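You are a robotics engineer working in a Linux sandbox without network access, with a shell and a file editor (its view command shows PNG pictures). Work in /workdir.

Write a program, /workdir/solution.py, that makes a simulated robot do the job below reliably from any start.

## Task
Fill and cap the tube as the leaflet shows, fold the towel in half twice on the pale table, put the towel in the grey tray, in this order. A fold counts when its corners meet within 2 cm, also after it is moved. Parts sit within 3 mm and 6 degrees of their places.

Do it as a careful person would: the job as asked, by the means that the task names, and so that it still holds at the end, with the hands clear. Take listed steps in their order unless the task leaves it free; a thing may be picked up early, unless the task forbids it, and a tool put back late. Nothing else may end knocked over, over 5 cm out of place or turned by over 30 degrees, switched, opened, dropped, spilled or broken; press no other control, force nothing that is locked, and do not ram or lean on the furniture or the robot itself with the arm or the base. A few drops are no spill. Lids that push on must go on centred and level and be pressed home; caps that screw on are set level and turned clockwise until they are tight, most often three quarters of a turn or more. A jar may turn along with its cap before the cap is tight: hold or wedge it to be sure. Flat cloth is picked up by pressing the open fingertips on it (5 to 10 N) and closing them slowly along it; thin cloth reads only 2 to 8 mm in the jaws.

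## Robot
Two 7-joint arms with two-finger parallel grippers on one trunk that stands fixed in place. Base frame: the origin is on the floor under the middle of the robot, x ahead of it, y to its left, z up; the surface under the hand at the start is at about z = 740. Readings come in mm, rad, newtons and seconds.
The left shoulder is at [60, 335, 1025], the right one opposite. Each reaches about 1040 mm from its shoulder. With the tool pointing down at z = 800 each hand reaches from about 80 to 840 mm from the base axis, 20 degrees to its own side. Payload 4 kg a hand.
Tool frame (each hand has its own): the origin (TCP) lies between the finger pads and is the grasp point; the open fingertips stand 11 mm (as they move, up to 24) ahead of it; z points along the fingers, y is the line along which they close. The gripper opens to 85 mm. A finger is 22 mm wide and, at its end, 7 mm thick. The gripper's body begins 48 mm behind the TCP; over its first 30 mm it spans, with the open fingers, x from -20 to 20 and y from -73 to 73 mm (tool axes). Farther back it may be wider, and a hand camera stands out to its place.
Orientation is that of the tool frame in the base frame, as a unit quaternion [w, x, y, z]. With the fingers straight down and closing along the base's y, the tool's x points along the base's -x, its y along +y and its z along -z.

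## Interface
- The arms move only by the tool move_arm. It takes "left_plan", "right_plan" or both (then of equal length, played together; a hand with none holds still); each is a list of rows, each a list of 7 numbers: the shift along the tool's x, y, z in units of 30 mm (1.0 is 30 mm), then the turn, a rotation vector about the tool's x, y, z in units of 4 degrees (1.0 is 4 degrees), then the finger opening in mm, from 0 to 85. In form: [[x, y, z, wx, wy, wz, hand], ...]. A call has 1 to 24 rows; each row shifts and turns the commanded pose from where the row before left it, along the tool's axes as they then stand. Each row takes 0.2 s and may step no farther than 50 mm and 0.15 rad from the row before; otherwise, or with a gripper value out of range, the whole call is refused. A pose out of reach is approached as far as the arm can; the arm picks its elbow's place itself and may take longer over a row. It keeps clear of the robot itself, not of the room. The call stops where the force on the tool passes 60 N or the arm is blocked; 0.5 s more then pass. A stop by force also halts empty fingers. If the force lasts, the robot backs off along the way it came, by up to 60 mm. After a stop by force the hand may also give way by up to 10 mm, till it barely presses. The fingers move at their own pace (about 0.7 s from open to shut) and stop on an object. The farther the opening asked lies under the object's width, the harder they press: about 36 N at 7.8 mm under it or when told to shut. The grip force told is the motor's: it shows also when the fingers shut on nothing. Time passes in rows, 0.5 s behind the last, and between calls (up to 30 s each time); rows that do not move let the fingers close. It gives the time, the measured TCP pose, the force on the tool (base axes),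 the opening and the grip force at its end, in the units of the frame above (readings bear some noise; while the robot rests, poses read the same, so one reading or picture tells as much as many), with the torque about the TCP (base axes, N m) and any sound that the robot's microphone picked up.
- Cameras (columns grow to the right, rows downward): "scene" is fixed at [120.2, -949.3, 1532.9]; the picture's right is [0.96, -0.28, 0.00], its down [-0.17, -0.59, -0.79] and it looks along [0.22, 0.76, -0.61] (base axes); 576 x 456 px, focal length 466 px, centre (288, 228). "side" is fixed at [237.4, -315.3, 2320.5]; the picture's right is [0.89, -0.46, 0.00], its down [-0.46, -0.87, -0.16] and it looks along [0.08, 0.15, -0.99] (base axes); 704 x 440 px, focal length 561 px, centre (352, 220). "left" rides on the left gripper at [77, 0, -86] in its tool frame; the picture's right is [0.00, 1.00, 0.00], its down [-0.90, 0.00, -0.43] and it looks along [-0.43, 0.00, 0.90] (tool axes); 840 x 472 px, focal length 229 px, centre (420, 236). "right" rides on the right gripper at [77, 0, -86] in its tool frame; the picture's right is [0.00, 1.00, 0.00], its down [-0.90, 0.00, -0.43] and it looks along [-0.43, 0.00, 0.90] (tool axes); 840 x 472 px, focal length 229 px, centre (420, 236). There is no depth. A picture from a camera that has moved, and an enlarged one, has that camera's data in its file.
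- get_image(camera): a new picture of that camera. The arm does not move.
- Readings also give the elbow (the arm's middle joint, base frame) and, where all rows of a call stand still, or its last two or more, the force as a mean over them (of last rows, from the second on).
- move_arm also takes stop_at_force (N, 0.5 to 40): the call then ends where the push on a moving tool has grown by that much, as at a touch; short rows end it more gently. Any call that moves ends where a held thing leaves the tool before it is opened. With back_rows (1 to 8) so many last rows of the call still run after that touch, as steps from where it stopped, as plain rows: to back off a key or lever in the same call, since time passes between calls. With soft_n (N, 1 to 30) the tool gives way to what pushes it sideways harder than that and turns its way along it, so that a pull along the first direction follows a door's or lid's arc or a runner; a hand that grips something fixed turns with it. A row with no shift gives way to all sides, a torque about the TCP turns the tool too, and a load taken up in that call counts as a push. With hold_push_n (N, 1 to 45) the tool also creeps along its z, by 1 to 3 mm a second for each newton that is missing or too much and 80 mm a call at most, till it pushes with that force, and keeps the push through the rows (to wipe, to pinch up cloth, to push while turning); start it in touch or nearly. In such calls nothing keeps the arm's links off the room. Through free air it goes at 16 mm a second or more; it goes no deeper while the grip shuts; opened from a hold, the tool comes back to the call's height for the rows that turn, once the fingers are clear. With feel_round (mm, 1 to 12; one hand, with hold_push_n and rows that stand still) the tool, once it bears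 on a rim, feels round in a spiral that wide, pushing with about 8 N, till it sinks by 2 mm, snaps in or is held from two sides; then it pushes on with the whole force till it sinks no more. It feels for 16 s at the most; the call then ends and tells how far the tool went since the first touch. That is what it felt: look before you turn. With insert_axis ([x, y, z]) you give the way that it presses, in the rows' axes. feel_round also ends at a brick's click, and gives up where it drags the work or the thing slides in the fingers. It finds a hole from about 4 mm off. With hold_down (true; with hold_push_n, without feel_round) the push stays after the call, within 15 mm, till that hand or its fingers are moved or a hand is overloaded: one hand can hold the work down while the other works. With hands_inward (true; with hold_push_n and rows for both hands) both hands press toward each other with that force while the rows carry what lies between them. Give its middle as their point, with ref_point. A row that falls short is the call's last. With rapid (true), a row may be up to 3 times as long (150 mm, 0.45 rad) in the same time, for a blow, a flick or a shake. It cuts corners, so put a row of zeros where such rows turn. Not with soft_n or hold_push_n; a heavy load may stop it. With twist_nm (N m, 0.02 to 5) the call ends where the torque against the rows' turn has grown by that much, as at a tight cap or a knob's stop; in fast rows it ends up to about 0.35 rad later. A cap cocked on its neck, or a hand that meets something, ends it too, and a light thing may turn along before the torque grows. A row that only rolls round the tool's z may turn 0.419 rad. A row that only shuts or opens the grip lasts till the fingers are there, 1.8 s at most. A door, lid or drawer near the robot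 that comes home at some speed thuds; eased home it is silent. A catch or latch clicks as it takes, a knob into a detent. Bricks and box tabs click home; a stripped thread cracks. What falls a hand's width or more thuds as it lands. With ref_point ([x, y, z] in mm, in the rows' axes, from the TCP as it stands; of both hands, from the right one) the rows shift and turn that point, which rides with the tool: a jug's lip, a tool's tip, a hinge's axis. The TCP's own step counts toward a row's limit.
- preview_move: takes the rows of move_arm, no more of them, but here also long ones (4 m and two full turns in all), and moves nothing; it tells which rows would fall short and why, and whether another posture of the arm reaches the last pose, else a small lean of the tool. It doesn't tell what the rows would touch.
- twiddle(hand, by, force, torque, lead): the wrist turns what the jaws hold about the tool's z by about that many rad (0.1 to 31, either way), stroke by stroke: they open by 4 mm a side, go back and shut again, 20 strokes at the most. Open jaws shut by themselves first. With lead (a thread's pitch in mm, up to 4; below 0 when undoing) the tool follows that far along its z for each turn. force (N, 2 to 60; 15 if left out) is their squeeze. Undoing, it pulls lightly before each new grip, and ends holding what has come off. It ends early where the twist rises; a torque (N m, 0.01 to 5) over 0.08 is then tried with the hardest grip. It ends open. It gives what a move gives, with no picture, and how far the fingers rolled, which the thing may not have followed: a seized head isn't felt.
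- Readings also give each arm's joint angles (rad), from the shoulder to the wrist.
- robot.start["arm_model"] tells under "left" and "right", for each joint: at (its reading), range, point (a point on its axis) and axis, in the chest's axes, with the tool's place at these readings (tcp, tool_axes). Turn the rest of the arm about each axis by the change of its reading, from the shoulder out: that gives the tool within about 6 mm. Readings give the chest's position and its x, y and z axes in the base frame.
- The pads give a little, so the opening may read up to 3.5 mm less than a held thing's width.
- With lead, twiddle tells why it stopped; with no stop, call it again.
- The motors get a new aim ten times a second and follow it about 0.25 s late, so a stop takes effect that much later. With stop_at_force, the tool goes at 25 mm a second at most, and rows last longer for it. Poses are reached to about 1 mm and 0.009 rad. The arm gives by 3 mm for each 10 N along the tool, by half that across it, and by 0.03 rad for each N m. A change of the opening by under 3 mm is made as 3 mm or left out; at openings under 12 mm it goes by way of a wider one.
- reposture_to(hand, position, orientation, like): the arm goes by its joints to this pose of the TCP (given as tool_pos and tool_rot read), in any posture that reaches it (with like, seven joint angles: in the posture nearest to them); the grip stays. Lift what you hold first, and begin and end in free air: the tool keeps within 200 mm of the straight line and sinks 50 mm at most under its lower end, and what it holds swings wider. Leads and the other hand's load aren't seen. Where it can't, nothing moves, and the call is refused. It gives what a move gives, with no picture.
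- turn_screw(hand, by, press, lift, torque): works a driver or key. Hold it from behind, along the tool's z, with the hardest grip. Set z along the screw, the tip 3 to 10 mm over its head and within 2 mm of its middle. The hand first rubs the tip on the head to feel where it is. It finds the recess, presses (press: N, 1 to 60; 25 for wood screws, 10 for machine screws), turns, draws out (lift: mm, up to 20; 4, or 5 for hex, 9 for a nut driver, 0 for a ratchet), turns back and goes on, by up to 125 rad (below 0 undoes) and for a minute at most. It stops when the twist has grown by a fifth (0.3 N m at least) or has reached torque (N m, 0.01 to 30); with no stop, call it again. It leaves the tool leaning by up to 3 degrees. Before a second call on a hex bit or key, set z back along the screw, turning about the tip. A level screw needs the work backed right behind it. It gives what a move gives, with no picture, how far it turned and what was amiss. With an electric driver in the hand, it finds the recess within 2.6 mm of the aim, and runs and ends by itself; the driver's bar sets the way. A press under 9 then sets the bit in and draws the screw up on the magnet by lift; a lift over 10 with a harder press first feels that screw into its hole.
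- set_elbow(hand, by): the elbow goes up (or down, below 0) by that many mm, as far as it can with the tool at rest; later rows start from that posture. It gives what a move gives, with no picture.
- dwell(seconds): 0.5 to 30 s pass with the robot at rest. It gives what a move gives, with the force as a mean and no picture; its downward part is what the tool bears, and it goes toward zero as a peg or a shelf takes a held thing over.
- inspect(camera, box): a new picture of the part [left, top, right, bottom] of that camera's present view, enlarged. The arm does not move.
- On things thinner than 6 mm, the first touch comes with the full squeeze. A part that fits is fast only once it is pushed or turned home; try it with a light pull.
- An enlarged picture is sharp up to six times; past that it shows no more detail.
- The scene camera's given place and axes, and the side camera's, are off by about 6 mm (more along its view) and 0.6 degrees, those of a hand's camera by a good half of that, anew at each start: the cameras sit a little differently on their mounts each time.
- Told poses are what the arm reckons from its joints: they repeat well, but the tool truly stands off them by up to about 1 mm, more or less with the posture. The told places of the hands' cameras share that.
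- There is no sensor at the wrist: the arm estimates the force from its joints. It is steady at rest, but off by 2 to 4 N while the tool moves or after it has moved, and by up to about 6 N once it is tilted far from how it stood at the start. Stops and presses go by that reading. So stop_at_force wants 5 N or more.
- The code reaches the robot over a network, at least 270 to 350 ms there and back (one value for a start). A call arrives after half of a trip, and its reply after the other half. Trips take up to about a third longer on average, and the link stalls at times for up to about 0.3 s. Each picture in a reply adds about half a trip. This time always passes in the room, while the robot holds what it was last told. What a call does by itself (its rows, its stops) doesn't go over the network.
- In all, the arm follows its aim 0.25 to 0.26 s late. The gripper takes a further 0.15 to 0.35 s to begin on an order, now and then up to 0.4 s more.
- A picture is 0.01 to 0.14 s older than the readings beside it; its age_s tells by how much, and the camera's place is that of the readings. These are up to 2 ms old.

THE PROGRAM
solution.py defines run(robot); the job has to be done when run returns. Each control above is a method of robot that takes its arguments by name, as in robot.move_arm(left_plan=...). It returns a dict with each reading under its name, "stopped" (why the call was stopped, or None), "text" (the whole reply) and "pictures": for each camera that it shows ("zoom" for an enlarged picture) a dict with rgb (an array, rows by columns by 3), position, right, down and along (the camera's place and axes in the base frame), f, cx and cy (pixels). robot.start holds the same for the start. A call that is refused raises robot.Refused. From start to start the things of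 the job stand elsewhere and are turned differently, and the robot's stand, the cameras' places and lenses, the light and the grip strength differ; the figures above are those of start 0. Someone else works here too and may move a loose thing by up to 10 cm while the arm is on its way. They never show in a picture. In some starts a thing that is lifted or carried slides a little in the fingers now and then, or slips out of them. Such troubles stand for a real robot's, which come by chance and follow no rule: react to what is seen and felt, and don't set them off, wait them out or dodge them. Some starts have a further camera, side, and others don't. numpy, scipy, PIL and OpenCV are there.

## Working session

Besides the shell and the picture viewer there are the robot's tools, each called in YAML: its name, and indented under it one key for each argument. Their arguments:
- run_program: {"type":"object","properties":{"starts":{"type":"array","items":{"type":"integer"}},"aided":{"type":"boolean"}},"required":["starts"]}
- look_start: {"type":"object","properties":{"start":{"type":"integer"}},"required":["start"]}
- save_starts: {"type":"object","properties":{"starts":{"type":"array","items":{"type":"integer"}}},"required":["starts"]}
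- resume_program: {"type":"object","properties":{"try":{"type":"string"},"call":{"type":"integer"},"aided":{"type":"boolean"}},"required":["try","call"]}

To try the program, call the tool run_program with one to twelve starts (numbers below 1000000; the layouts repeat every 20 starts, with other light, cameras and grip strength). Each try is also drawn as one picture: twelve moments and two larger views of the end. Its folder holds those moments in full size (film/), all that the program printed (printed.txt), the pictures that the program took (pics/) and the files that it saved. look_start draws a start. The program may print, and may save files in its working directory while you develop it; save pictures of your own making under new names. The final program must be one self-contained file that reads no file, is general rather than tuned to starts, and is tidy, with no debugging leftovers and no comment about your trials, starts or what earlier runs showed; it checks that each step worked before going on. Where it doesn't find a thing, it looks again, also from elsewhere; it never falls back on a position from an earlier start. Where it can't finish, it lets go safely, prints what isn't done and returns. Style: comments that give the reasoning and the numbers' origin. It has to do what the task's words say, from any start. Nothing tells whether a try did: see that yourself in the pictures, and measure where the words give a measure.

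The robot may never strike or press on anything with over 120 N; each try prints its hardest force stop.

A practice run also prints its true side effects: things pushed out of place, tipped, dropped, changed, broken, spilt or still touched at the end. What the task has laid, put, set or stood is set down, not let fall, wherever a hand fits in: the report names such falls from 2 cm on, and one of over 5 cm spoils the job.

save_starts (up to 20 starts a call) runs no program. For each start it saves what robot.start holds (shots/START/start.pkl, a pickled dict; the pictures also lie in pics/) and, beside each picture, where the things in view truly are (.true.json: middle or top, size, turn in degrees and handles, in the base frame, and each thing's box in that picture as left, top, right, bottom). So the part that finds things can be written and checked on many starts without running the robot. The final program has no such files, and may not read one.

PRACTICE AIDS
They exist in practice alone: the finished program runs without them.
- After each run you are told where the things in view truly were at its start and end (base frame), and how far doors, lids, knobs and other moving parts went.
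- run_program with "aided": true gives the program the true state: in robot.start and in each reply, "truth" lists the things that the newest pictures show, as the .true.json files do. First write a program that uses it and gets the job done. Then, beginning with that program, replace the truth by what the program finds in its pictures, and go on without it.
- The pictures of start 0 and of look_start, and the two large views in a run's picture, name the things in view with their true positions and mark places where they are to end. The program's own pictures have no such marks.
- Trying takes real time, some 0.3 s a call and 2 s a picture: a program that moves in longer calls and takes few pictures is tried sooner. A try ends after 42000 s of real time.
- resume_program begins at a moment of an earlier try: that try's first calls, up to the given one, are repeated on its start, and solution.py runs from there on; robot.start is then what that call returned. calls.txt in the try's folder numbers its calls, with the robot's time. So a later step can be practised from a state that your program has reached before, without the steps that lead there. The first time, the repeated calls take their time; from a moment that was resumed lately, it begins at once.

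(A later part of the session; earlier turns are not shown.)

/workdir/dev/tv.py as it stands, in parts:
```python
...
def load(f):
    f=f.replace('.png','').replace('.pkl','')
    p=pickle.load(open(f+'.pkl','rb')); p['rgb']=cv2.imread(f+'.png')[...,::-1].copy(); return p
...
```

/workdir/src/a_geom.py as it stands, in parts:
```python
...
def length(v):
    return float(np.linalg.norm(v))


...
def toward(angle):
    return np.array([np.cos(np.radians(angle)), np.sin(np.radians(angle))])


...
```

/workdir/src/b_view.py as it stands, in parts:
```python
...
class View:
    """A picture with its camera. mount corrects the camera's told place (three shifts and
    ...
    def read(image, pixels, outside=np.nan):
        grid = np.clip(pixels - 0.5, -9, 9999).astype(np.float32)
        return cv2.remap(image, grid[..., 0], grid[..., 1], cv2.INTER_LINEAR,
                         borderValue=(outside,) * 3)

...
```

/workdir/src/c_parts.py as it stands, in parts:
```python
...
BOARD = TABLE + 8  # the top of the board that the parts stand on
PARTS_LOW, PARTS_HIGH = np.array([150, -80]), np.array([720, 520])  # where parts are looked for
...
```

```bash
cd /workdir; cat src/d_arms.py src/e_tube.py src/zdev.py
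```

```text
# ---------------------------------------------------------------- arms

SHOULDER = {"left": np.array([60.0, 335, 1025]), "right": np.array([60.0, -335, 1025])}
WRIST, UPPER_ARM, FOREARM = 309.0, 421.0, 314.0  # from the arm model


def box_points(*spans):
    return np.stack(np.meshgrid(*(np.linspace(a, b, 5) for a, b in spans)), -1).reshape(-1, 3)


# The hand behind the fingers, in its own axes: linkage, body, the camera and the block opposite.
HAND_SHAPE = np.vstack([box_points((-20, 20), (-73, 73), (-85, -20)),
                        box_points((-40, 40), (-42, 42), (-200, -85)),
                        box_points((60, 112), (-22, 22), (-125, -82)),
                        box_points((-56, -28), (-18, 18), (-115, -82))])


def strain(hand, pose):
    """0 for a pose that the arm takes with ease. It grows as the elbow nears its fold stop (at
    241 mm from shoulder to wrist) or its full stretch, and as the upper arm nears the vertical,
    where the shoulder's joints wind up."""
    wrist = pose.p - WRIST * pose.axes[:, 2] - SHOULDER[hand]
    span = length(wrist)
    lift = np.arccos(np.clip((UPPER_ARM ** 2 + span ** 2 - FOREARM ** 2) / (2 * UPPER_ARM * span), -1, 1))
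    upper_arm = np.degrees(np.arcsin(wrist[2] / span) + lift)
    return max(0, 275 - span) / 10 + max(0, span - 690) / 10 + max(0, upper_arm - 85) / 10


class Arms:
    """The robot, moved by poses instead of rows."""

    def __init__(self, robot):
        self.robot, self.now = robot, robot.start
        self.yaw = {hand: 0.0 for hand in HANDS}
        self.opening = {hand: 85.0 for hand in HANDS}
        self.mount = {hand: np.zeros(6) for hand in HANDS}

    def pose(self, hand):
        w, x, y, z = self.now[hand + "_tool_rot"]
        pose = Pose.of(self.now[hand + "_tool_pos"], Rotation.from_quat([x, y, z, w]).as_matrix(), self.yaw[hand])
        self.yaw[hand] = pose.yaw
        return pose

    def width(self, hand):
        return self.now[hand + "_grip_width"]

    def look(self, camera):
        return View(self.robot.get_image(camera=camera)["pictures"][camera], self.mount.get(camera, np.zeros(6)))

    def enlarge(self, hand, view, points, margin):
        """A closer look at the part of a hand's present view that holds these points."""
        around = np.array(points)[:, None] + margin * np.vstack([view.axes.T[:2], -view.axes.T[:2]])
        pixels = view.pixels(around.reshape(-1, 3))
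        size = np.array(view.rgb.shape[1::-1])
        box = [*np.clip(pixels.min(axis=0), 0, size - 40), *np.clip(pixels.max(axis=0), 40, size)]
        return View(self.robot.inspect(camera=hand, box=[int(v) for v in box])["pictures"]["zoom"], self.mount[hand])

    def play(self, rows, **options):
        """Runs rows for one or both hands; True if none was stopped."""
        count = len(next(iter(rows.values())))
        for first in range(0, count, 24):
            plans = {hand + "_plan": plan[first:first + 24] for hand, plan in rows.items()}
            self.now = self.robot.move_arm(**plans, **options)
            for hand in rows:
                self.pose(hand)
            if self.now["stopped"] or "out of reach" in self.now["text"]:
                return False
        return True

    def move(self, ways, step=45.0, **options):
        """Takes each hand in ways through its pose or list of poses, in step with the other,
        at `step` mm a row at most. True if they got there."""
        ways = {hand: way if isinstance(way, list) else [way] for hand, way in ways.items()}
        last = {hand: self.pose(hand) for hand in ways}
        rows = {hand: [] for hand in ways}
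        for leg in range(max(map(len, ways.values()))):
            legs = {hand: (last[hand], way[min(leg, len(way) - 1)]) for hand, way in ways.items()}
            # A row may turn by 8.6 degrees.
            count = int(max(max(length(b.p - a.p) / step, np.hypot(b.yaw - a.yaw, length(b.lean - a.lean)) / 7.5)
                            for a, b in legs.values())) + 1
            for hand, (start, end) in legs.items():
                for i in range(1, count + 1):
                    a, b = last[hand], start.mix(end, i / count)
                    twist = Rotation.from_matrix(a.axes.T @ b.axes).as_rotvec(degrees=True)
                    rows[hand].append([float(v) for v in (*a.to_tool(b.p) / 30, *twist / 4, self.opening[hand])])
                    last[hand] = b
        done = self.play(rows, **options)
        if done:
            self.yaw.update({hand: last[hand].yaw for hand in ways})
        return done

    def go(self, hand, way, step=45.0):
        """A move through free air, which has to succeed."""
        if not self.move({hand: way}, step):
            raise Failed(f"the {hand} hand was stopped on its way")

    def settle(self, hand, pose):
        """Goes to a pose, then takes out the millimetre or two that a long move leaves."""
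        for _ in range(3):
            self.go(hand, pose, 30)
            if length(self.pose(hand).p - pose.p) < 0.6:
                break

    def fingers(self, hands, openings, **options):
        for hand in hands:
            self.opening[hand] = openings[-1]
        return self.play({hand: [[0.0] * 6 + [float(o)] for o in openings] for hand in hands}, **options)


# ---------------------------------------------------------------- filling and capping the tube

CAMERA = np.array([77.0, 0, -86])  # in the tool's axes
NEST = 26.5  # how much higher each shuttle sits than the one under it
FLOOR = 3.5  # the thickness of the tube's floor


class TubeJob:
    """The left hand's part of the work."""

    def __init__(self, arms):
        self.arms, self.board, self.tube = arms, None, None
        self.shuttles, self.cap = [], None  # as last seen standing about

    # -- looking

    def hover(self, spot, z, yaw, lean=(0, 0)):
        """Takes the camera over a spot, with the TCP at height z, and looks."""
        pose = Pose(at(spot, z), yaw, lean)
        pose = pose.but(by=-(pose.axes @ CAMERA)[:2])
        while strain("left", pose) > 0.5 and pose.p[0] < 450:
            pose = pose.but(by=(10, 0))
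        here = self.arms.pose("left")
        self.arms.go("left", [here.but(z=max(here.p[2], min(z, 985))), pose])
        return self.arms.look("left")

    def survey(self):
        """Looks with the wrist turned three ways, which also shows how the camera sits."""
        self.board = find_board(self.arms.look("left")) or find_board(self.hover((400, 230), 1120, 10))
        if self.board is None:
            raise Failed("the board with the tube was not found")
        along, across = self.board.axes
        views = [self.hover(self.board.centre + along * a + across * b, 1020, yaw)
                 for a, b, yaw in ((-10, 0, 10), (60, -70, 100), (100, -20, 190))]
        self.arms.mount["left"] = camera_mount(views)
        note('mount', self.arms.mount["left"])
        self.board = next(filter(None, map(find_board, views[::-1])), self.board)
        self.tube = find_tube(views)
        self.locate_tube(190)
        self.note_parts(views[2])

    def note_parts(self, view):
        outside = [s for s in find_shuttles(view) if length((s.foot - self.tube.foot)[:2]) > 50]
        self.shuttles = [s for s in (s.fitted([view]) for s in outside) if s.seen > 0.3]
        self.cap = find_cap(view)

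    def locate_tube(self, yaw, lean=(0, 0), z=1000):
        """Measures the tube from right above, where its rim shows best. If it is not where it
        was, goes where the picture suggests, then over the rest of the board."""
        around = [self.tube.top[:2] + 90 * toward(a) for a in (180, 90, 270, 0)]
        for spot in [None, None, *around]:
            spot = self.tube.top if spot is None else spot
            view = self.hover(spot, z, yaw, lean)
            tube = find_tube([view])
            if length((tube.top - view.eye)[:2]) > 45:
                view = self.hover(tube.top, z, yaw, lean)
                tube = find_tube([view])
            close = self.arms.enlarge("left", view, [tube.top, tube.foot], 55)
            tube = tube.fitted([close])
            note('tube', tube)
            if tube.shares[0] > 0.55:
                self.tube = tube if tube.tilt > 5 else Tube(tube.top - Tube.HEIGHT * UP).fitted([close], 4, 0.01)
                note('tube2', self.tube)
                return view
        raise Failed("the tube was not found")

    # -- taking

    def clearance(self, pose):
        """Between the hand and the tube."""
        points = pose.to_base(HAND_SHAPE) - self.tube.foot
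        along = points @ self.tube.axis
        beside = np.linalg.norm(points - along[:, None] * self.tube.axis, axis=1) - Tube.RADIUS
        return np.maximum(beside, along - Tube.HEIGHT).min()

    def grasp(self, point, axis, yaws, leans):
        """The easiest pose to take something by. The hand leans only about its closing line, so
        that the pads stay flat on the thing and do not twist it."""
        def cost(choice):
            pose, lean = choice
            return (strain("left", pose) + strain("left", pose.but(by=(0, 0, 100))) + abs(lean) / 10
                    + max(0, 15 - self.clearance(pose)) / 2 + abs(pose.yaw - 150) / 60)

        return min(((Pose.of(point, swing(UP, axis) @ Pose(point, yaw).axes @ turn([0, lean, 0]), yaw), lean)
                    for yaw in yaws for lean in leans), key=cost)[0]

    def over(self, grasp, opening):
        """Brings the open hand 75 mm above a grasp, by way of the height that clears the tube."""
        self.arms.opening["left"] = opening
        here = self.arms.pose("left")
        high = self.tube.top[2] + 50
        if length((here.p - grasp.p)[:2]) < 25 and abs(here.yaw - grasp.yaw) < 10:
            self.arms.go("left", grasp.but(by=(0, 0, 75)))
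        else:
            self.arms.go("left", [here.but(z=max(high, here.p[2])), grasp.but(z=high), grasp.but(by=(0, 0, 75))])
        return self.arms.look("left")

    def take_shuttle(self, shuttle):
        """Takes a standing shuttle by its cork; returns it in the tool's axes, or None."""
        yaws = np.arange(15, 286, 15)
        for _ in range(3):
            # With the TCP just under the cork's crown, the pads lie on all of its straight side.
            grasp = self.grasp(shuttle.top + 10 * shuttle.axis, shuttle.axis, yaws, np.arange(-25, 26, 5))
            view = self.over(grasp, 55)
            seen = [s for s in find_shuttles(view) if length((s.foot - self.tube.foot)[:2]) > 50]
            if not seen:
                return None
            again = min(seen, key=lambda s: length(s.foot - shuttle.foot))
            moved = length(again.foot - shuttle.foot) > 15
            shuttle = again if moved else shuttle
            shuttle = shuttle.fitted([self.arms.enlarge("left", view, [shuttle.foot, shuttle.top], 45)], 2)
            note('shuttle', shuttle)
            if not moved and shuttle.seen > 0.4:
                break
        else:
            return None
        grasp = self.grasp(shuttle.top + 10 * shuttle.axis, shuttle.axis, [15 * round(grasp.yaw / 15)], np.arange(-25, 26, 5))
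        note('grasp', grasp.p, grasp.yaw, grasp.lean, self.clearance(grasp), strain('left', grasp))
        self.arms.go("left", [grasp.but(by=(0, 0, 40)), grasp], 25)
        self.arms.fingers(["left"], [19])
        grasp = self.arms.pose("left")
        if not 21 < self.arms.width("left") < 29:
            return None
        return Shuttle(grasp.to_tool(shuttle.foot), shuttle.axis @ grasp.axes)

    def in_hand(self, held):
        """Measures a held part anew, as things may slide in the fingers. None if it is gone."""
        pose, view = self.arms.pose("left"), self.arms.look("left")
        part = type(held)(pose.to_base(held.foot), pose.axes @ held.axis)
        close = self.arms.enlarge("left", view, [part.foot, part.top], part.RADIUS + 15)
        tries = (type(held)(part.foot - slid * UP, part.axis).fitted([close]) for slid in (0, 8))
        part = max(tries, key=lambda p: p.shares.sum())
        note('inhand', part)
        if part.shares[0] < 0.3:
            return None
        return type(held)(pose.to_tool(part.foot), part.axis @ pose.axes)

    def placing(self, held, foot):
        """The pose, nearest to the present one, that has the held part upright with its foot there."""
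        here = self.arms.pose("left")
        axes = swing(here.axes @ held.axis, UP) @ here.axes
        return Pose.of(foot - axes @ held.foot, axes, here.yaw)

    def carry_to_tube(self, held):
        """Carries a part to 25 mm above the tube's rim. Returns it as it is then held, or None."""
        here = self.arms.pose("left")
        upright = self.placing(held, at(here.to_base(held.foot), self.tube.top[2] + 35))
        # The way bends away from the shoulder once the part is above the shuttles.
        out = upright.but(p=[max(upright.p[0], min(380, self.tube.top[0] - 130))])
        if not self.arms.move({"left": [here.but(by=(0, 0, 20)), upright.but(by=(0, 0, -90)), out]}, 35):
            return None
        self.locate_tube(upright.yaw, upright.lean, upright.p[2])
        held = self.in_hand(held)
        if held:
            self.arms.settle("left", self.placing(held, self.tube.top + 25 * UP))
            held = self.in_hand(held)
        return held

    def insert_shuttle(self, held, count):
        """Lowers the shuttle on the tube's axis till it sits on the others, or as deep as the
        hand fits: its knuckles meet the rim when the TCP is 13 mm under it."""
        pose = self.placing(held, self.tube.foot + (FLOOR + NEST * count) * UP)
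        pose = pose.but(z=max(pose.p[2] + 1, self.tube.top[2] - 8))
        self.arms.go("left", pose.but(z=self.arms.pose("left").p[2]))
        self.arms.move({"left": pose.but(by=(0, 0, 12))}, 20)
        self.arms.settle("left", pose)
        note('release', pose.p, self.arms.pose("left").p)
        self.arms.fingers(["left"], [33])
        self.arms.go("left", pose.but(by=(0, 0, 60)), 25)

    def fill(self):
        count = 0
        for attempt in range(8):
            if not self.shuttles:
                break
            shuttle = min(self.shuttles, key=lambda s: length(s.foot - self.tube.foot))
            self.shuttles.remove(shuttle)
            held = self.take_shuttle(shuttle)
            held = held and self.carry_to_tube(held)
            if held:
                self.insert_shuttle(held, count)
                count += 1
                note('inserted', count)
            else:
                note('LOST', self.arms.now['stopped']); self.arms.look('left'); self.arms.look('scene')
                raise Failed('lost')

    def free_spot(self, near, radius, others):
        """The nearest place where a round thing stands level and clear of the others."""
        spots = near[:2] + np.mgrid[-100:101:4, -100:101:4].reshape(2, -1).T
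        edge = self.board.distance(spots)
        cost = np.linalg.norm(spots - near[:2], axis=1) + 30 * (edge > 0)
        cost[(edge > -radius - 6) & (edge < radius + 6)] = np.inf
        for other in others:
            cost += 5 * np.maximum(0, radius + other.RADIUS + 25 - np.linalg.norm(spots - other.foot[:2], axis=1))
        return at(spots[cost.argmin()], BOARD if edge[cost.argmin()] < 0 else TABLE)

    def stand_tube(self):
        """A tube that leans off the board's edge could not take the cap's push."""
        for _ in range(3):
            tube = self.tube
            if tube.tilt < 5:
                return
            # The pads close along the lean, so they set the tube straight in the hand.
            yaw = (heading(tube.axis) - 90 - 100) % 180 + 100
            grasp = Pose.of(tube.top - 12 * tube.axis, swing(UP, tube.axis) @ Pose(tube.top, yaw).axes, yaw)
            self.arms.opening["left"] = 85
            self.arms.settle("left", grasp.but(by=45 * tube.axis))
            self.arms.move({"left": grasp}, 10, stop_at_force=6)
            self.arms.fingers(["left"], [72])
            note('tube gripped')
            grasp = self.arms.pose("left")
            held = Tube(grasp.to_tool(tube.foot), tube.axis @ grasp.axes)
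            spot = self.free_spot(tube.foot, Tube.RADIUS, self.shuttles + [self.cap] * bool(self.cap))
            above = self.placing(held, at(spot, BOARD + 15))
            self.arms.move({"left": [grasp.but(by=(0, 0, 20)), above]}, 15)
            self.arms.move({"left": self.placing(held, spot - 4 * UP)}, 4, stop_at_force=6)
            note('tube down', spot)
            self.arms.fingers(["left"], [85])
            self.arms.go("left", self.arms.pose("left").but(by=(0, 0, 60)), 20)
            self.tube = Tube(spot)
            self.locate_tube(yaw)
        raise Failed("the tube does not stand upright")

    def take_cap(self):
        cap = self.cap
        view = self.hover(cap.foot + [40, 0, 0], 980, 150)
        for _ in range(3):
            again = find_cap(view)
            if again is None:
                return None
            moved = length(again.foot - cap.foot) > 15
            close = self.arms.enlarge("left", view, [again.foot], 55)
            cap = again.fitted([close], 2)
            cap = cap if cap.tilt > 5 else again.fitted([close], 2, 0.01)
            bar = cap.bar_heading(close)
            note('cap', cap, bar)
            # The fingertips come to 3 mm above the disc.
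            grasp = self.grasp(cap.top + 28 * cap.axis, cap.axis, [y for y in (bar - 180, bar, bar + 180) if 10 < y < 290], [-10, 0, 10])
            if length(self.arms.pose("left").p - grasp.p) < 85:
                break
            view = self.over(grasp, 40)
        else:
            return None
        note('grasp', grasp.p, grasp.yaw, grasp.lean, self.clearance(grasp), strain('left', grasp))
        self.arms.go("left", [grasp.but(by=(0, 0, 30)), grasp], 20)
        self.arms.fingers(["left"], [0])
        grasp = self.arms.pose("left")
        if not 6 < self.arms.width("left") < 14:
            return None
        return Cap(grasp.to_tool(cap.foot), cap.axis @ grasp.axes)

    def press_cap(self, held):
        rim = self.tube.top
        level = self.placing(held, rim)
        side = unit(level.axes[:, 1] * [1, 1, 0])
        if MODE == 'feel':
            self.arms.settle("left", level.but(by=(0, 0, 6)))
            self.arms.move({"left": level.but(by=(0, 0, -6))}, 3, stop_at_force=5)
            note('touch')
            self.arms.fingers(["left"], [0] * 4, hold_push_n=35, feel_round=3, insert_axis=list(map(float, -UP @ level.axes)))
            note('felt', self.arms.now['text'])
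        else:
            hook = rim + Tube.RADIUS * side

            def tilted(angle, out, up):
                R = turn(angle * np.cross(UP, side))
                return Pose.of(hook + R @ (level.p - hook) + out * side + up * UP, R @ level.axes, level.yaw)
            self.arms.settle("left", tilted(7, 4, 5))
            self.arms.go("left", tilted(7, 4, -3), 3); note('hooked')
            self.arms.go("left", tilted(7, -1.5, -3.5), 2); note('drawn')
            self.arms.go("left", [tilted(3.5, -1.5, -3.5), tilted(0, -1, -3.5), tilted(0, 0, -4)], 2); note('levelled')
        for force in (12, 25, 42):
            self.arms.fingers(["left"], [0] * 4, hold_push_n=force, insert_axis=list(map(float, -UP @ level.axes))) if False else self.arms.fingers(["left"], [0] * 4, hold_push_n=force)
            note('push', force, 'snap' in self.arms.now['text'])
        self.arms.move({"left": self.arms.pose("left").but(by=(0, 0, 0.1))})
        note('eased')
        self.arms.fingers(["left"], [30])
        note('open')
        self.arms.go("left", self.arms.pose("left").but(by=(0, 0, 60)), 20)

    def run(self):
        self.survey()
        self.stand_tube()
        self.fill()
        held = self.take_cap()
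        held = held and self.carry_to_tube(held)
        if not held:
            note('LOST', self.arms.now['stopped']); self.arms.look('left'); self.arms.look('scene')
            raise Failed('lost cap')
        self.press_cap(held)
        self.hover(self.tube.top, 1030, self.arms.yaw['left'])
        note('end')


def job(robot):
    global MODE
    arms = Arms(robot)
    MODE = 'feel' if int(robot.start['left_tool_pos'][0] * 10) % 3 == 0 else 'hook'
    note('mode', MODE)
    arms.go("right", Pose([420, -300, 1080], -10))
    TubeJob(arms).run()

# ================= dev wrapper
import pickle, traceback, time
class Rec:
    def __init__(s, robot):
        s.r=robot; s.start=robot.start; s.log=[]; s.n=0; s.last=robot.start; s.truth=robot.start.get('truth',[]); s.Refused=robot.Refused; s.f=open('log.txt','w'); s.t0=time.time()
    def __getattr__(s,name):
        def call(**kw):
            r=getattr(s.r,name)(**kw); s.n+=1
            if 'time_s' in r: s.last=r
            s.truth=r.get('truth',s.truth)
            s.log.append((name,kw,{k:v for k,v in r.items() if k!='pictures'}))
            for cam,p in (r.get('pictures') or {}).items():
                nm='%03d_%s'%(s.n,cam if cam!='zoom' else kw['camera']+'z'); cv2.imwrite(nm+'.png',p['rgb'][...,::-1])
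                pickle.dump(dict({k:v for k,v in p.items() if k!='rgb'},truth=s.truth,state={k:v for k,v in s.last.items() if k not in('pictures','truth','text')}),open(nm+'.pkl','wb'))
            extra=[l for l in r.get('text','').split('\n') if l and not l.startswith(('left_','right_','chest','time_s','left joints','right joints'))] if name in('move_arm','reposture_to','set_elbow') else []
            if extra: print('   #%d'%s.n,' / '.join(e[:170] for e in extra),file=s.f,flush=True)
            return r
        return call
def fmt(a):
    if isinstance(a,Part):
        nm,h={'Shuttle':('practice shuttle',42.5),'Tube':('clear tube',89.5),'Cap':('pull cap',13.5)}[type(a).__name__]
        c=a.foot+h*a.axis; T=[t for t in REC.truth if t['name']==nm]; o='%s t%.1f'%(c.round(1),a.tilt)+(' seen%s'%a.shares.round(1) if hasattr(a,'shares') else '')
        if T:
            t=min(T,key=lambda t:length(c-t['centre'])); o+=' ERR %s t%d'%((c-t['centre']).round(1),t['tilt'])
        return o
    if isinstance(a,(np.ndarray,float)): return str(np.round(a,1))
    if isinstance(a,str) and 'time_s' in a: return ''
    return str(a)
def note(*a):
    L=REC.last; o='#%d t%.0f '%(REC.n,L['time_s'])+' '.join(map(fmt,a))
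    if a[0] in('inserted','end','touch','felt','hooked','drawn','levelled','push','eased','open','LOST','tube down','tube gripped'):
        T=[t for t in REC.truth if t['name']=='clear tube']
        o+=' tcp%s F%s w%s'%(L['left_tool_pos'],L['left_force'],L['left_grip_width'])
        if T:
            c=np.array(T[0]['centre']); o+=' tube%s t%d'%(c.astype(int),T[0]['tilt'])
            o+=''.join(' %s%s t%d'%(t['name'][:2],(np.array(t['centre'])-[c[0],c[1],0]).astype(int),t['tilt']) for t in REC.truth if t['name'] in(('practice shuttle','pull cap') if a[0] in('inserted','end','LOST') else ('pull cap',)) and (a[0]=='LOST' or length((t['centre']-c)[:2])<30))
    print(o,file=REC.f,flush=True)
def run(robot):
    global REC
    REC=Rec(robot)
    try: job(REC)
    except Exception as e:
        print('EXC',repr(e)); traceback.print_exc(file=REC.f)
    finally: pickle.dump(REC.log,open('log.pkl','wb')); REC.f.flush()
```

```bash
cd /workdir; cat dev/tv.py dev/q5.py dev/q6.py dev/mont.py; ls runs/010_start2 | head -50; cat runs/010_start2/log.txt | cut -c1-220 | head -40
```

```text
import sys,glob,pickle,json
exec(open('/workdir/src/a_geom.py').read()+open('/workdir/src/b_view.py').read()+open('/workdir/src/c_parts.py').read())
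def load(f):
    f=f.replace('.png','').replace('.pkl','')
    p=pickle.load(open(f+'.pkl','rb')); p['rgb']=cv2.imread(f+'.png')[...,::-1].copy(); return p
def draw(view,rings,k=2):
    im=cv2.resize(view.rgb,None,fx=k,fy=k,interpolation=cv2.INTER_CUBIC)
    for r in rings:
        if r.view is view:
            for u in view.pixels(r.points)*k: cv2.circle(im,(int(u[0]),int(u[1])),1,(255,0,255),-1)
    return im
exec(open('/workdir/dev/tv.py').read())
import re
def mount(d):
    r=re.search(r'mount \[(.*)\]',open(d+'log.txt').read()); return np.array(r.group(1).split(),float) if r else np.zeros(6)
def tube_votes(view):
    red,green,blue=np.moveaxis(view.logs,-1,0)
    # seen through or beside clear plastic, wood stays warm and light
    other=(view.blue>np.median(view.blue[:260])+0.55)|(green-red>0.2)|(view.logs.max(axis=2)<3.7)
    other=cv2.dilate(other.astype(np.uint8),np.ones((7,7),np.uint8))>0
    img=np.where(other,np.nan,view.blue).astype(np.float32)
    rims=ring_votes(view.plan(img,BOARD+177,PARTS_LOW,PARTS_HIGH),37.3,0.012)
    feet=ring_votes(view.plan(img,BOARD+2,PARTS_LOW,PARTS_HIGH),36,0.02)
    return rims,feet
R=[]
for d in sorted(glob.glob('/workdir/runs/010_start*/')):
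    m=mount(d)
    for f in sorted(glob.glob(d+'[0-9]*_left.png'))[:22]:
        v=View(load(f),m); t=[t for t in v.picture['truth'] if t['name']=='clear tube']
        if not t or t[0]['tilt']>20: continue
        c=np.array(t[0]['centre'])[:2]-([0,19] if t[0]['tilt']>8 else [0,0]); dist=length(c-v.eye[:2])
        if v.eye[2]<1050: continue
        rims,feet=tube_votes(v)
        x,y=np.ogrid[PARTS_LOW[0]:PARTS_HIGH[0],PARTS_LOW[1]:PARTS_HIGH[1]]; near=np.hypot(x-c[0],y-c[1])<10
        both=rims+np.maximum(ndimage.maximum_filter(feet,9),ndimage.maximum_filter(feet,81)-0.15)/2
        far=np.hypot(x-c[0],y-c[1])>50
        R.append((dist,rims[near].max(),rims[far].max(),both[near].max(),both[far].max(),f[14:],PARTS_LOW+np.unravel_index(np.where(far,both,0).argmax(),both.shape)))
R.sort(key=lambda r:r[0])
for a,b in((0,15),(15,40),(40,80),(80,130),(130,200),(200,500)):
    S=np.array([r[1:5] for r in R if a<=r[0]<b]); print(a,b,len(S),'rim',np.percentile(S[:,0],[0,50]).round(2),'false',np.percentile(S[:,1],[50,100]).round(2),'both',np.percentile(S[:,2],[0,50]).round(2),'false',np.percentile(S[:,3],[50,100]).round(2),'wins',(S[:,2]>S[:,3]).mean().round(2))
for r in R:
    if r[0]<130 and r[3]<r[4]+.1: print(np.round(r[:5],2),r[5:])
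exec(open('/workdir/dev/tv.py').read())
import re
View.green=property(lambda s:s.logs[...,1]-np.maximum(s.logs[...,0],s.logs[...,2]))
for s in (0,1,10,14,16):
    d=f'/workdir/runs/010_start{s}/'; log=open(d+'log.txt').read()
    m=np.array(re.search(r'mount \[(.*)\]',log).group(1).split(),float)
    for kind in('shuttle','inhand'):
      for n in re.findall(r'#(\d+) t\d+ '+kind,log)[:5]:
        v=View(load(d+'%03d_leftz'%int(n)),m); S=[t for t in v.picture['truth'] if 'prac' in t['name']]; tcp=np.array(v.picture['state']['left_tool_pos'])
        t=min(S,key=lambda t:length(t['centre']-tcp+[0,0,50]))
        if t['tilt']>1: continue
        foot=np.array(t['centre'])-42.5*UP+(0.5*UP if kind=='shuttle' else 0)
        def rings(f):
            p=foot+[f[0],f[1],0]; top=p+72.5*UP
            return [Ring(v,'yellow',p,UP,f[2],v.eye-p,100),Ring(v,'green',p+f[3]*UP,UP,13.3,v.eye-p,55)]+([Ring(v,'blue',p+f[4]*UP,v.eye-top,f[5],UP,100)] if kind=='shuttle' else [])
        f,sh=fit_rings(rings,[0,0,31.5,56,72.5,12.3],[5,5,2,5,5,2],(5,3,2)); print(s,kind,n,f.round(2),sh.round(1))
import sys
from PIL import Image, ImageDraw
# usage: mont.py out cols scale files...
out,cols,scale=sys.argv[1],int(sys.argv[2]),float(sys.argv[3]); fs=sys.argv[4:]
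ims=[]
for f in fs:
    rot=f.endswith('@'); f=f.rstrip('@')
    im=Image.open(f).convert('RGB')
    if rot: im=im.rotate(180)
    im=im.resize((int(im.width*scale),int(im.height*scale)),Image.LANCZOS)
    ImageDraw.Draw(im).text((4,4),'/'.join(f.split('/')[-3:]).replace('/pics','').replace('.png',''),fill=(255,0,255),font_size=13); ims.append(im)
w=max(i.width for i in ims);h=max(i.height for i in ims)
M=Image.new('RGB',(w*cols,h*((len(ims)+cols-1)//cols)))
for j,im in enumerate(ims): M.paste(im,((j%cols)*w,(j//cols)*h))
M.save(out)
002_left.pkl
002_left.png
004_left.pkl
004_left.png
006_left.pkl
006_left.png
008_left.pkl
008_left.png
010_left.pkl
010_left.png
012_left.pkl
012_left.png
013_leftz.pkl
013_leftz.png
015_left.pkl
015_left.png
017_left.pkl
017_left.png
018_leftz.pkl
018_leftz.png
020_left.pkl
020_left.png
022_left.pkl
022_left.png
023_leftz.pkl
023_leftz.png
025_left.pkl
025_left.png
027_left.pkl
027_left.png
028_leftz.pkl
028_leftz.png
030_left.pkl
030_left.png
032_left.pkl
032_left.png
033_leftz.pkl
033_leftz.png
035_left.pkl
035_left.png
037_left.pkl
037_left.png
038_leftz.pkl
038_leftz.png
calls.txt
film
film.png
log.pkl
log.txt
pics
#0 t0 mode feel
#8 t12 mount [-1.4  0.7  1.2 -0.1 -0.3 -0.1]
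#13 t20 tube [301.7 112.  838.9] t7.7 seen[0.2 0.4] ERR [-191.3  -47.     1.9] t0
#18 t28 tube [304.3 114.4 837.7] t9.4 seen[0.3 0.5] ERR [-188.7  -44.6    0.7] t0
#23 t34 tube [288.  104.4 837. ] t11.9 seen[0.3 0.4] ERR [-205.   -54.6    0. ] t0
#28 t43 tube [296.3 109.2 837.9] t7.8 seen[0.3 0.5] ERR [-196.7  -49.8    0.9] t0
#33 t50 tube [274.9 123.6 834.6] t16.5 seen[0.2 0.5] ERR [-218.1  -35.4   -2.4] t0
#38 t57 tube [301.5 108.6 836.3] t9.7 seen[0.3 0.4] ERR [-191.5  -50.4   -0.7] t0
Traceback (most recent call last):
  File "solution.py", line 855, in run
    try: job(REC)
         ~~~^^^^^
  File "solution.py", line 813, in job
    TubeJob(arms).run()
    ~~~~~~~~~~~~~~~~~^^
  File "solution.py", line 794, in run
    self.survey()
    ~~~~~~~~~~~^^
  File "solution.py", line 550, in survey
    self.locate_tube(190)
    ~~~~~~~~~~~~~~~~^^^^^
  File "solution.py", line 576, in locate_tube
    raise Failed("the tube was not found")
<run_path>.Failed: the tube was not found
```

```bash
cd /workdir; mkdir -p view; cat > dev/q7.py <<'EOF'
exec(open('/workdir/dev/tv.py').read())
import re
ims=[]
for s in (2,4,7,0):
    d=f'/workdir/runs/010_start{s}/'
    row=[]
    for n in (4,6,8):
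        v=View(load(d+'%03d_left'%n))
        b=v.blue-np.median(v.blue)
        g=np.clip(128+b*400,0,255).astype(np.uint8)
        row.append(np.vstack([v.rgb[:360,150:690,::-1],cv2.cvtColor(g,cv2.COLOR_GRAY2BGR)[:360,150:690]]))
    ims.append(np.hstack(row))
cv2.imwrite('view/a.png',np.vstack(ims[:2]))
EOF
python3 dev/q7.py
```

```text
(no output)
```

View /workdir/view/a.png

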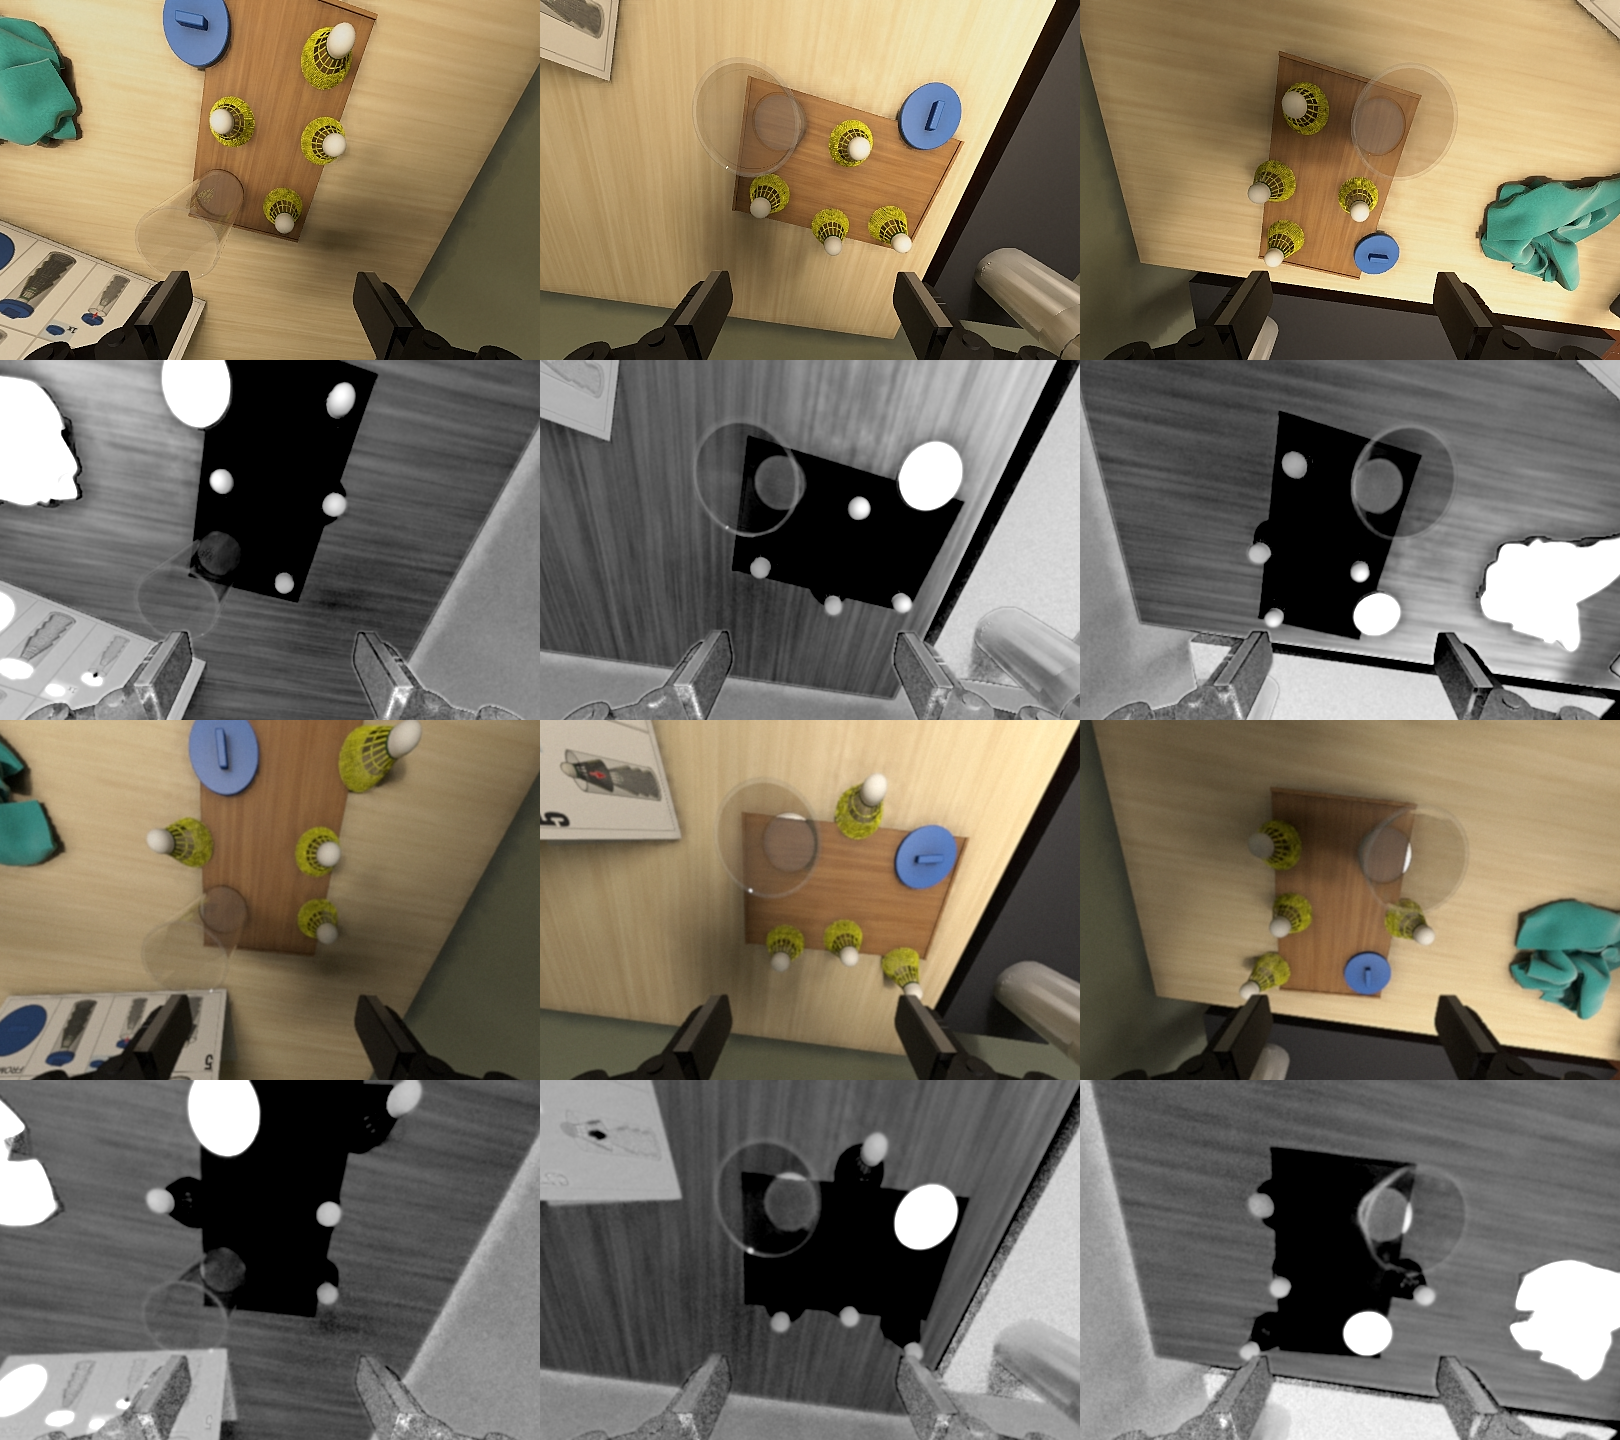

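```bash
cd /workdir; cat > dev/q5.py <<'EOF'
exec(open('/workdir/dev/tv.py').read())
import re
def mount(d):
    r=re.search(r'mount \[(.*)\]',open(d+'log.txt').read()); return np.array(r.group(1).split(),float) if r else np.zeros(6)
def shifted(plan,by):
    return cv2.warpAffine(plan,np.float32([[1,0,-by[1]],[0,1,-by[0]]]),plan.shape[::-1],borderValue=0)
def ridge_votes(plan,radius,faint,gap,sig):
    plan=cv2.GaussianBlur(np.nan_to_num(plan,nan=9),(0,0),sig)
    total=0
    for a in np.arange(0,180,7.5):
        u=toward(a)
        crest=np.clip((plan-np.maximum(shifted(plan,gap*u),shifted(plan,-gap*u)))/faint,-0.3,1)
        total=total+shifted(crest,radius*u)+shifted(crest,-radius*u)
    return total/48
D=[]
for d in sorted(glob.glob('/workdir/runs/010_start*/')):
    m=mount(d)
    for f in sorted(glob.glob(d+'[0-9]*_left.png'))[:22]:
        v=View(load(f),m); t=[t for t in v.picture['truth'] if t['name']=='clear tube']
        if not t or t[0]['tilt']>20: continue
        c=np.array(t[0]['centre'])[:2]-([0,19] if t[0]['tilt']>8 else [0,0]); dist=length(c-v.eye[:2])
        if v.eye[2]<1050 or dist>200: continue
        D.append((v,c,dist,f))
x,y=np.ogrid[PARTS_LOW[0]:PARTS_HIGH[0],PARTS_LOW[1]:PARTS_HIGH[1]]
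for rad,faint,gap,sig in((36.8,0.02,4,0.8),(36.8,0.01,4,1.2),(36.8,0.02,5,1.2),(37.5,0.02,5,1.2)):
  R=[]
  for v,c,dist,f in D:
        rims=ridge_votes(v.plan(v.blue,BOARD+177,PARTS_LOW,PARTS_HIGH),rad,faint,gap,sig)
        dd=np.hypot(x-c[0],y-c[1]); near=dd<10; far=dd>25
        R.append((dist,rims[near].max(),rims[far].max(),f[14:]))
  print(rad,faint,gap,sig)
  for a,b in((0,15),(15,40),(40,80),(80,130),(130,200)):
    S=np.array([r[1:3] for r in R if a<=r[0]<b]); print('  ',a,b,len(S),'rim',np.percentile(S[:,0],[0,50]).round(2),'false',np.percentile(S[:,1],[50,100]).round(2),'wins',(S[:,0]>S[:,1]).mean().round(2))
for r in R:
    if r[0]<130 and r[1]<r[2]+.15: print(np.round(r[:3],2),r[3:])
EOF
time python3 dev/q5.py
```

```text
36.8 0.02 4 0.8
   0 15 33 rim [0.23 0.78] false [0.23 0.33] wins 1.0
   15 40 8 rim [0.34 0.51] false [0.23 0.28] wins 1.0
   40 80 18 rim [0.17 0.41] false [0.21 0.29] wins 0.94
   80 130 42 rim [-0.01  0.24] false [0.22 0.26] wins 0.57
   130 200 24 rim [0. 0.] false [0.22 0.27] wins 0.38
36.8 0.01 4 1.2
   0 15 33 rim [0.22 0.76] false [0.27 0.39] wins 0.91
   15 40 8 rim [0.3  0.53] false [0.26 0.34] wins 0.88
   40 80 18 rim [0.19 0.38] false [0.25 0.37] wins 0.83
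   80 130 42 rim [-0.03  0.25] false [0.25 0.3 ] wins 0.48
   130 200 24 rim [0. 0.] false [0.25 0.32] wins 0.38
36.8 0.02 5 1.2
   0 15 33 rim [0.15 0.72] false [0.27 0.36] wins 0.94
   15 40 8 rim [0.29 0.52] false [0.28 0.29] wins 1.0
   40 80 18 rim [0.09 0.38] false [0.24 0.32] wins 0.83
   80 130 42 rim [-0.03  0.22] false [0.24 0.29] wins 0.43
   130 200 24 rim [0. 0.] false [0.26 0.34] wins 0.33
37.5 0.02 5 1.2
   0 15 33 rim [0.12 0.63] false [0.25 0.32] wins 0.94
   15 40 8 rim [0.33 0.4 ] false [0.26 0.31] wins 1.0
   40 80 18 rim [0.07 0.38] false [0.24 0.33] wins 0.78
   80 130 42 rim [-0.03  0.21] false [0.23 0.3 ] wins 0.43
   130 200 24 rim [0. 0.] false [0.23 0.28] wins 0.33
[116.14   0.27   0.3 ] ('010_start0/004_left.png',)
[56.96  0.43  0.33] ('010_start0/047_left.png',)
[66.31  0.3   0.25] ('010_start1/006_left.png',)
[112.31   0.3    0.25] ('010_start1/008_left.png',)
[3.17 0.19 0.21] ('010_start1/010_left.png',)
[8.902e+01 4.000e-02 2.500e-01] ('010_start1/024_left.png',)
[87.92  0.14  0.25] ('010_start1/029_left.png',)
[8.78e+01 5.00e-02 2.50e-01] ('010_start1/032_left.png',)
[90.8   0.2   0.23] ('010_start1/034_left.png',)
[85.88  0.18  0.23] ('010_start1/039_left.png',)
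[49.39  0.4   0.26] ('010_start10/006_left.png',)
[67.8   0.07  0.22] ('010_start10/008_left.png',)
[115.3    0.     0.24] ('010_start10/012_left.png',)
[126.05   0.     0.25] ('010_start10/017_left.png',)
[ 8.794e+01 -3.000e-02  2.300e-01] ('010_start10/020_left.png',)
[120.21   0.     0.25] ('010_start10/022_left.png',)
[91.46  0.14  0.2 ] ('010_start10/025_left.png',)
[43.18  0.37  0.23] ('010_start10/043_left.png',)
[81.63  0.13  0.2 ] ('010_start10/059_left.png',)
[78.2   0.15  0.21] ('010_start10/064_left.png',)
[87.2   0.29  0.23] ('010_start10/067_left.png',)
[112.91   0.17   0.23] ('010_start14/002_left.png',)
[72.83  0.23  0.22] ('010_start14/006_left.png',)
[116.93   0.24   0.22] ('010_start14/008_left.png',)
[69.74  0.22  0.3 ] ('010_start14/010_left.png',)
[117.03   0.13   0.23] ('010_start14/012_left.png',)
[70.16  0.19  0.26] ('010_start14/015_left.png',)
[122.36   0.     0.23] ('010_start14/018_left.png',)
[116.3    0.12   0.23] ('010_start14/020_left.png',)
[4.98 0.12 0.29] ('010_start14/025_left.png',)
[2.3  0.24 0.21] ('010_start14/044_left.png',)
[2.29 0.25 0.22] ('010_start14/046_left.png',)
[67.25  0.32  0.22] ('010_start14/049_left.png',)
[39.25  0.38  0.25] ('010_start14/067_left.png',)
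[39.05  0.37  0.23] ('010_start14/069_left.png',)
[83.97  0.34  0.2 ] ('010_start14/074_left.png',)
[30.28  0.33  0.24] ('010_start16/008_left.png',)
[38.76  0.42  0.27] ('010_start16/021_left.png',)
[38.63  0.42  0.28] ('010_start16/023_left.png',)
[40.01  0.32  0.24] ('010_start16/028_left.png',)
[94.74  0.31  0.22] ('010_start16/051_left.png',)
[124.19   0.     0.18] ('010_start16/068_left.png',)
[126.72   0.     0.2 ] ('010_start16/073_left.png',)
[88.63  0.2   0.22] ('010_start16/076_left.png',)
[121.38   0.     0.21] ('010_start16/078_left.png',)
[89.68  0.21  0.22] ('010_start16/081_left.png',)
[ 8.838e+01 -3.000e-02  2.200e-01] ('010_start2/020_left.png',)
[90.08  0.3   0.28] ('010_start2/025_left.png',)
[91.04  0.25  0.29] ('010_start2/035_left.png',)
[90.86 -0.    0.21] ('010_start4/020_left.png',)
[108.48   0.34   0.25] ('010_start4/027_left.png',)
[88.25  0.37  0.27] ('010_start4/035_left.png',)
[31.97  0.37  0.31] ('010_start7/008_left.png',)
real	1m21.223s
user	1m55.658s
sys	0m16.312s
```

```bash
cd /workdir; cat > dev/q7.py <<'EOF'
exec(open('/workdir/dev/tv.py').read())
import re
def mount(d):
    r=re.search(r'mount \[(.*)\]',open(d+'log.txt').read()); return np.array(r.group(1).split(),float) if r else np.zeros(6)
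T=[]
for s,n in ((1,10),(14,25),(14,44),(10,8),(14,6),(14,8),(16,8),(1,6)):
    d=f'/workdir/runs/010_start{s}/'
    v=View(load(d+'%03d_left'%n),mount(d)); t=[t for t in v.picture['truth'] if t['name']=='clear tube'][0]
    c=np.round(t['centre'][:2]); 
    p=v.plan(v.blue,925,c-80,c+80,0); q=v.plan(v.rgb,925,c-80,c+80,0)
    g=cv2.cvtColor(np.clip(128+(p-np.median(p))*400,0,255).astype(np.uint8),cv2.COLOR_GRAY2BGR)
    im=cv2.resize(np.vstack([q[...,::-1],g]),None,fx=2.4,fy=2.4,interpolation=cv2.INTER_CUBIC)
    cv2.putText(im,'%d/%d t%d'%(s,n,t['tilt']),(5,20),0,.6,(255,0,255),2)
    T.append(im)
cv2.imwrite('view/a.png',np.vstack([np.hstack(T[:4]),np.hstack(T[4:])]))
EOF
python3 dev/q7.py
```

```text
(no output)
```

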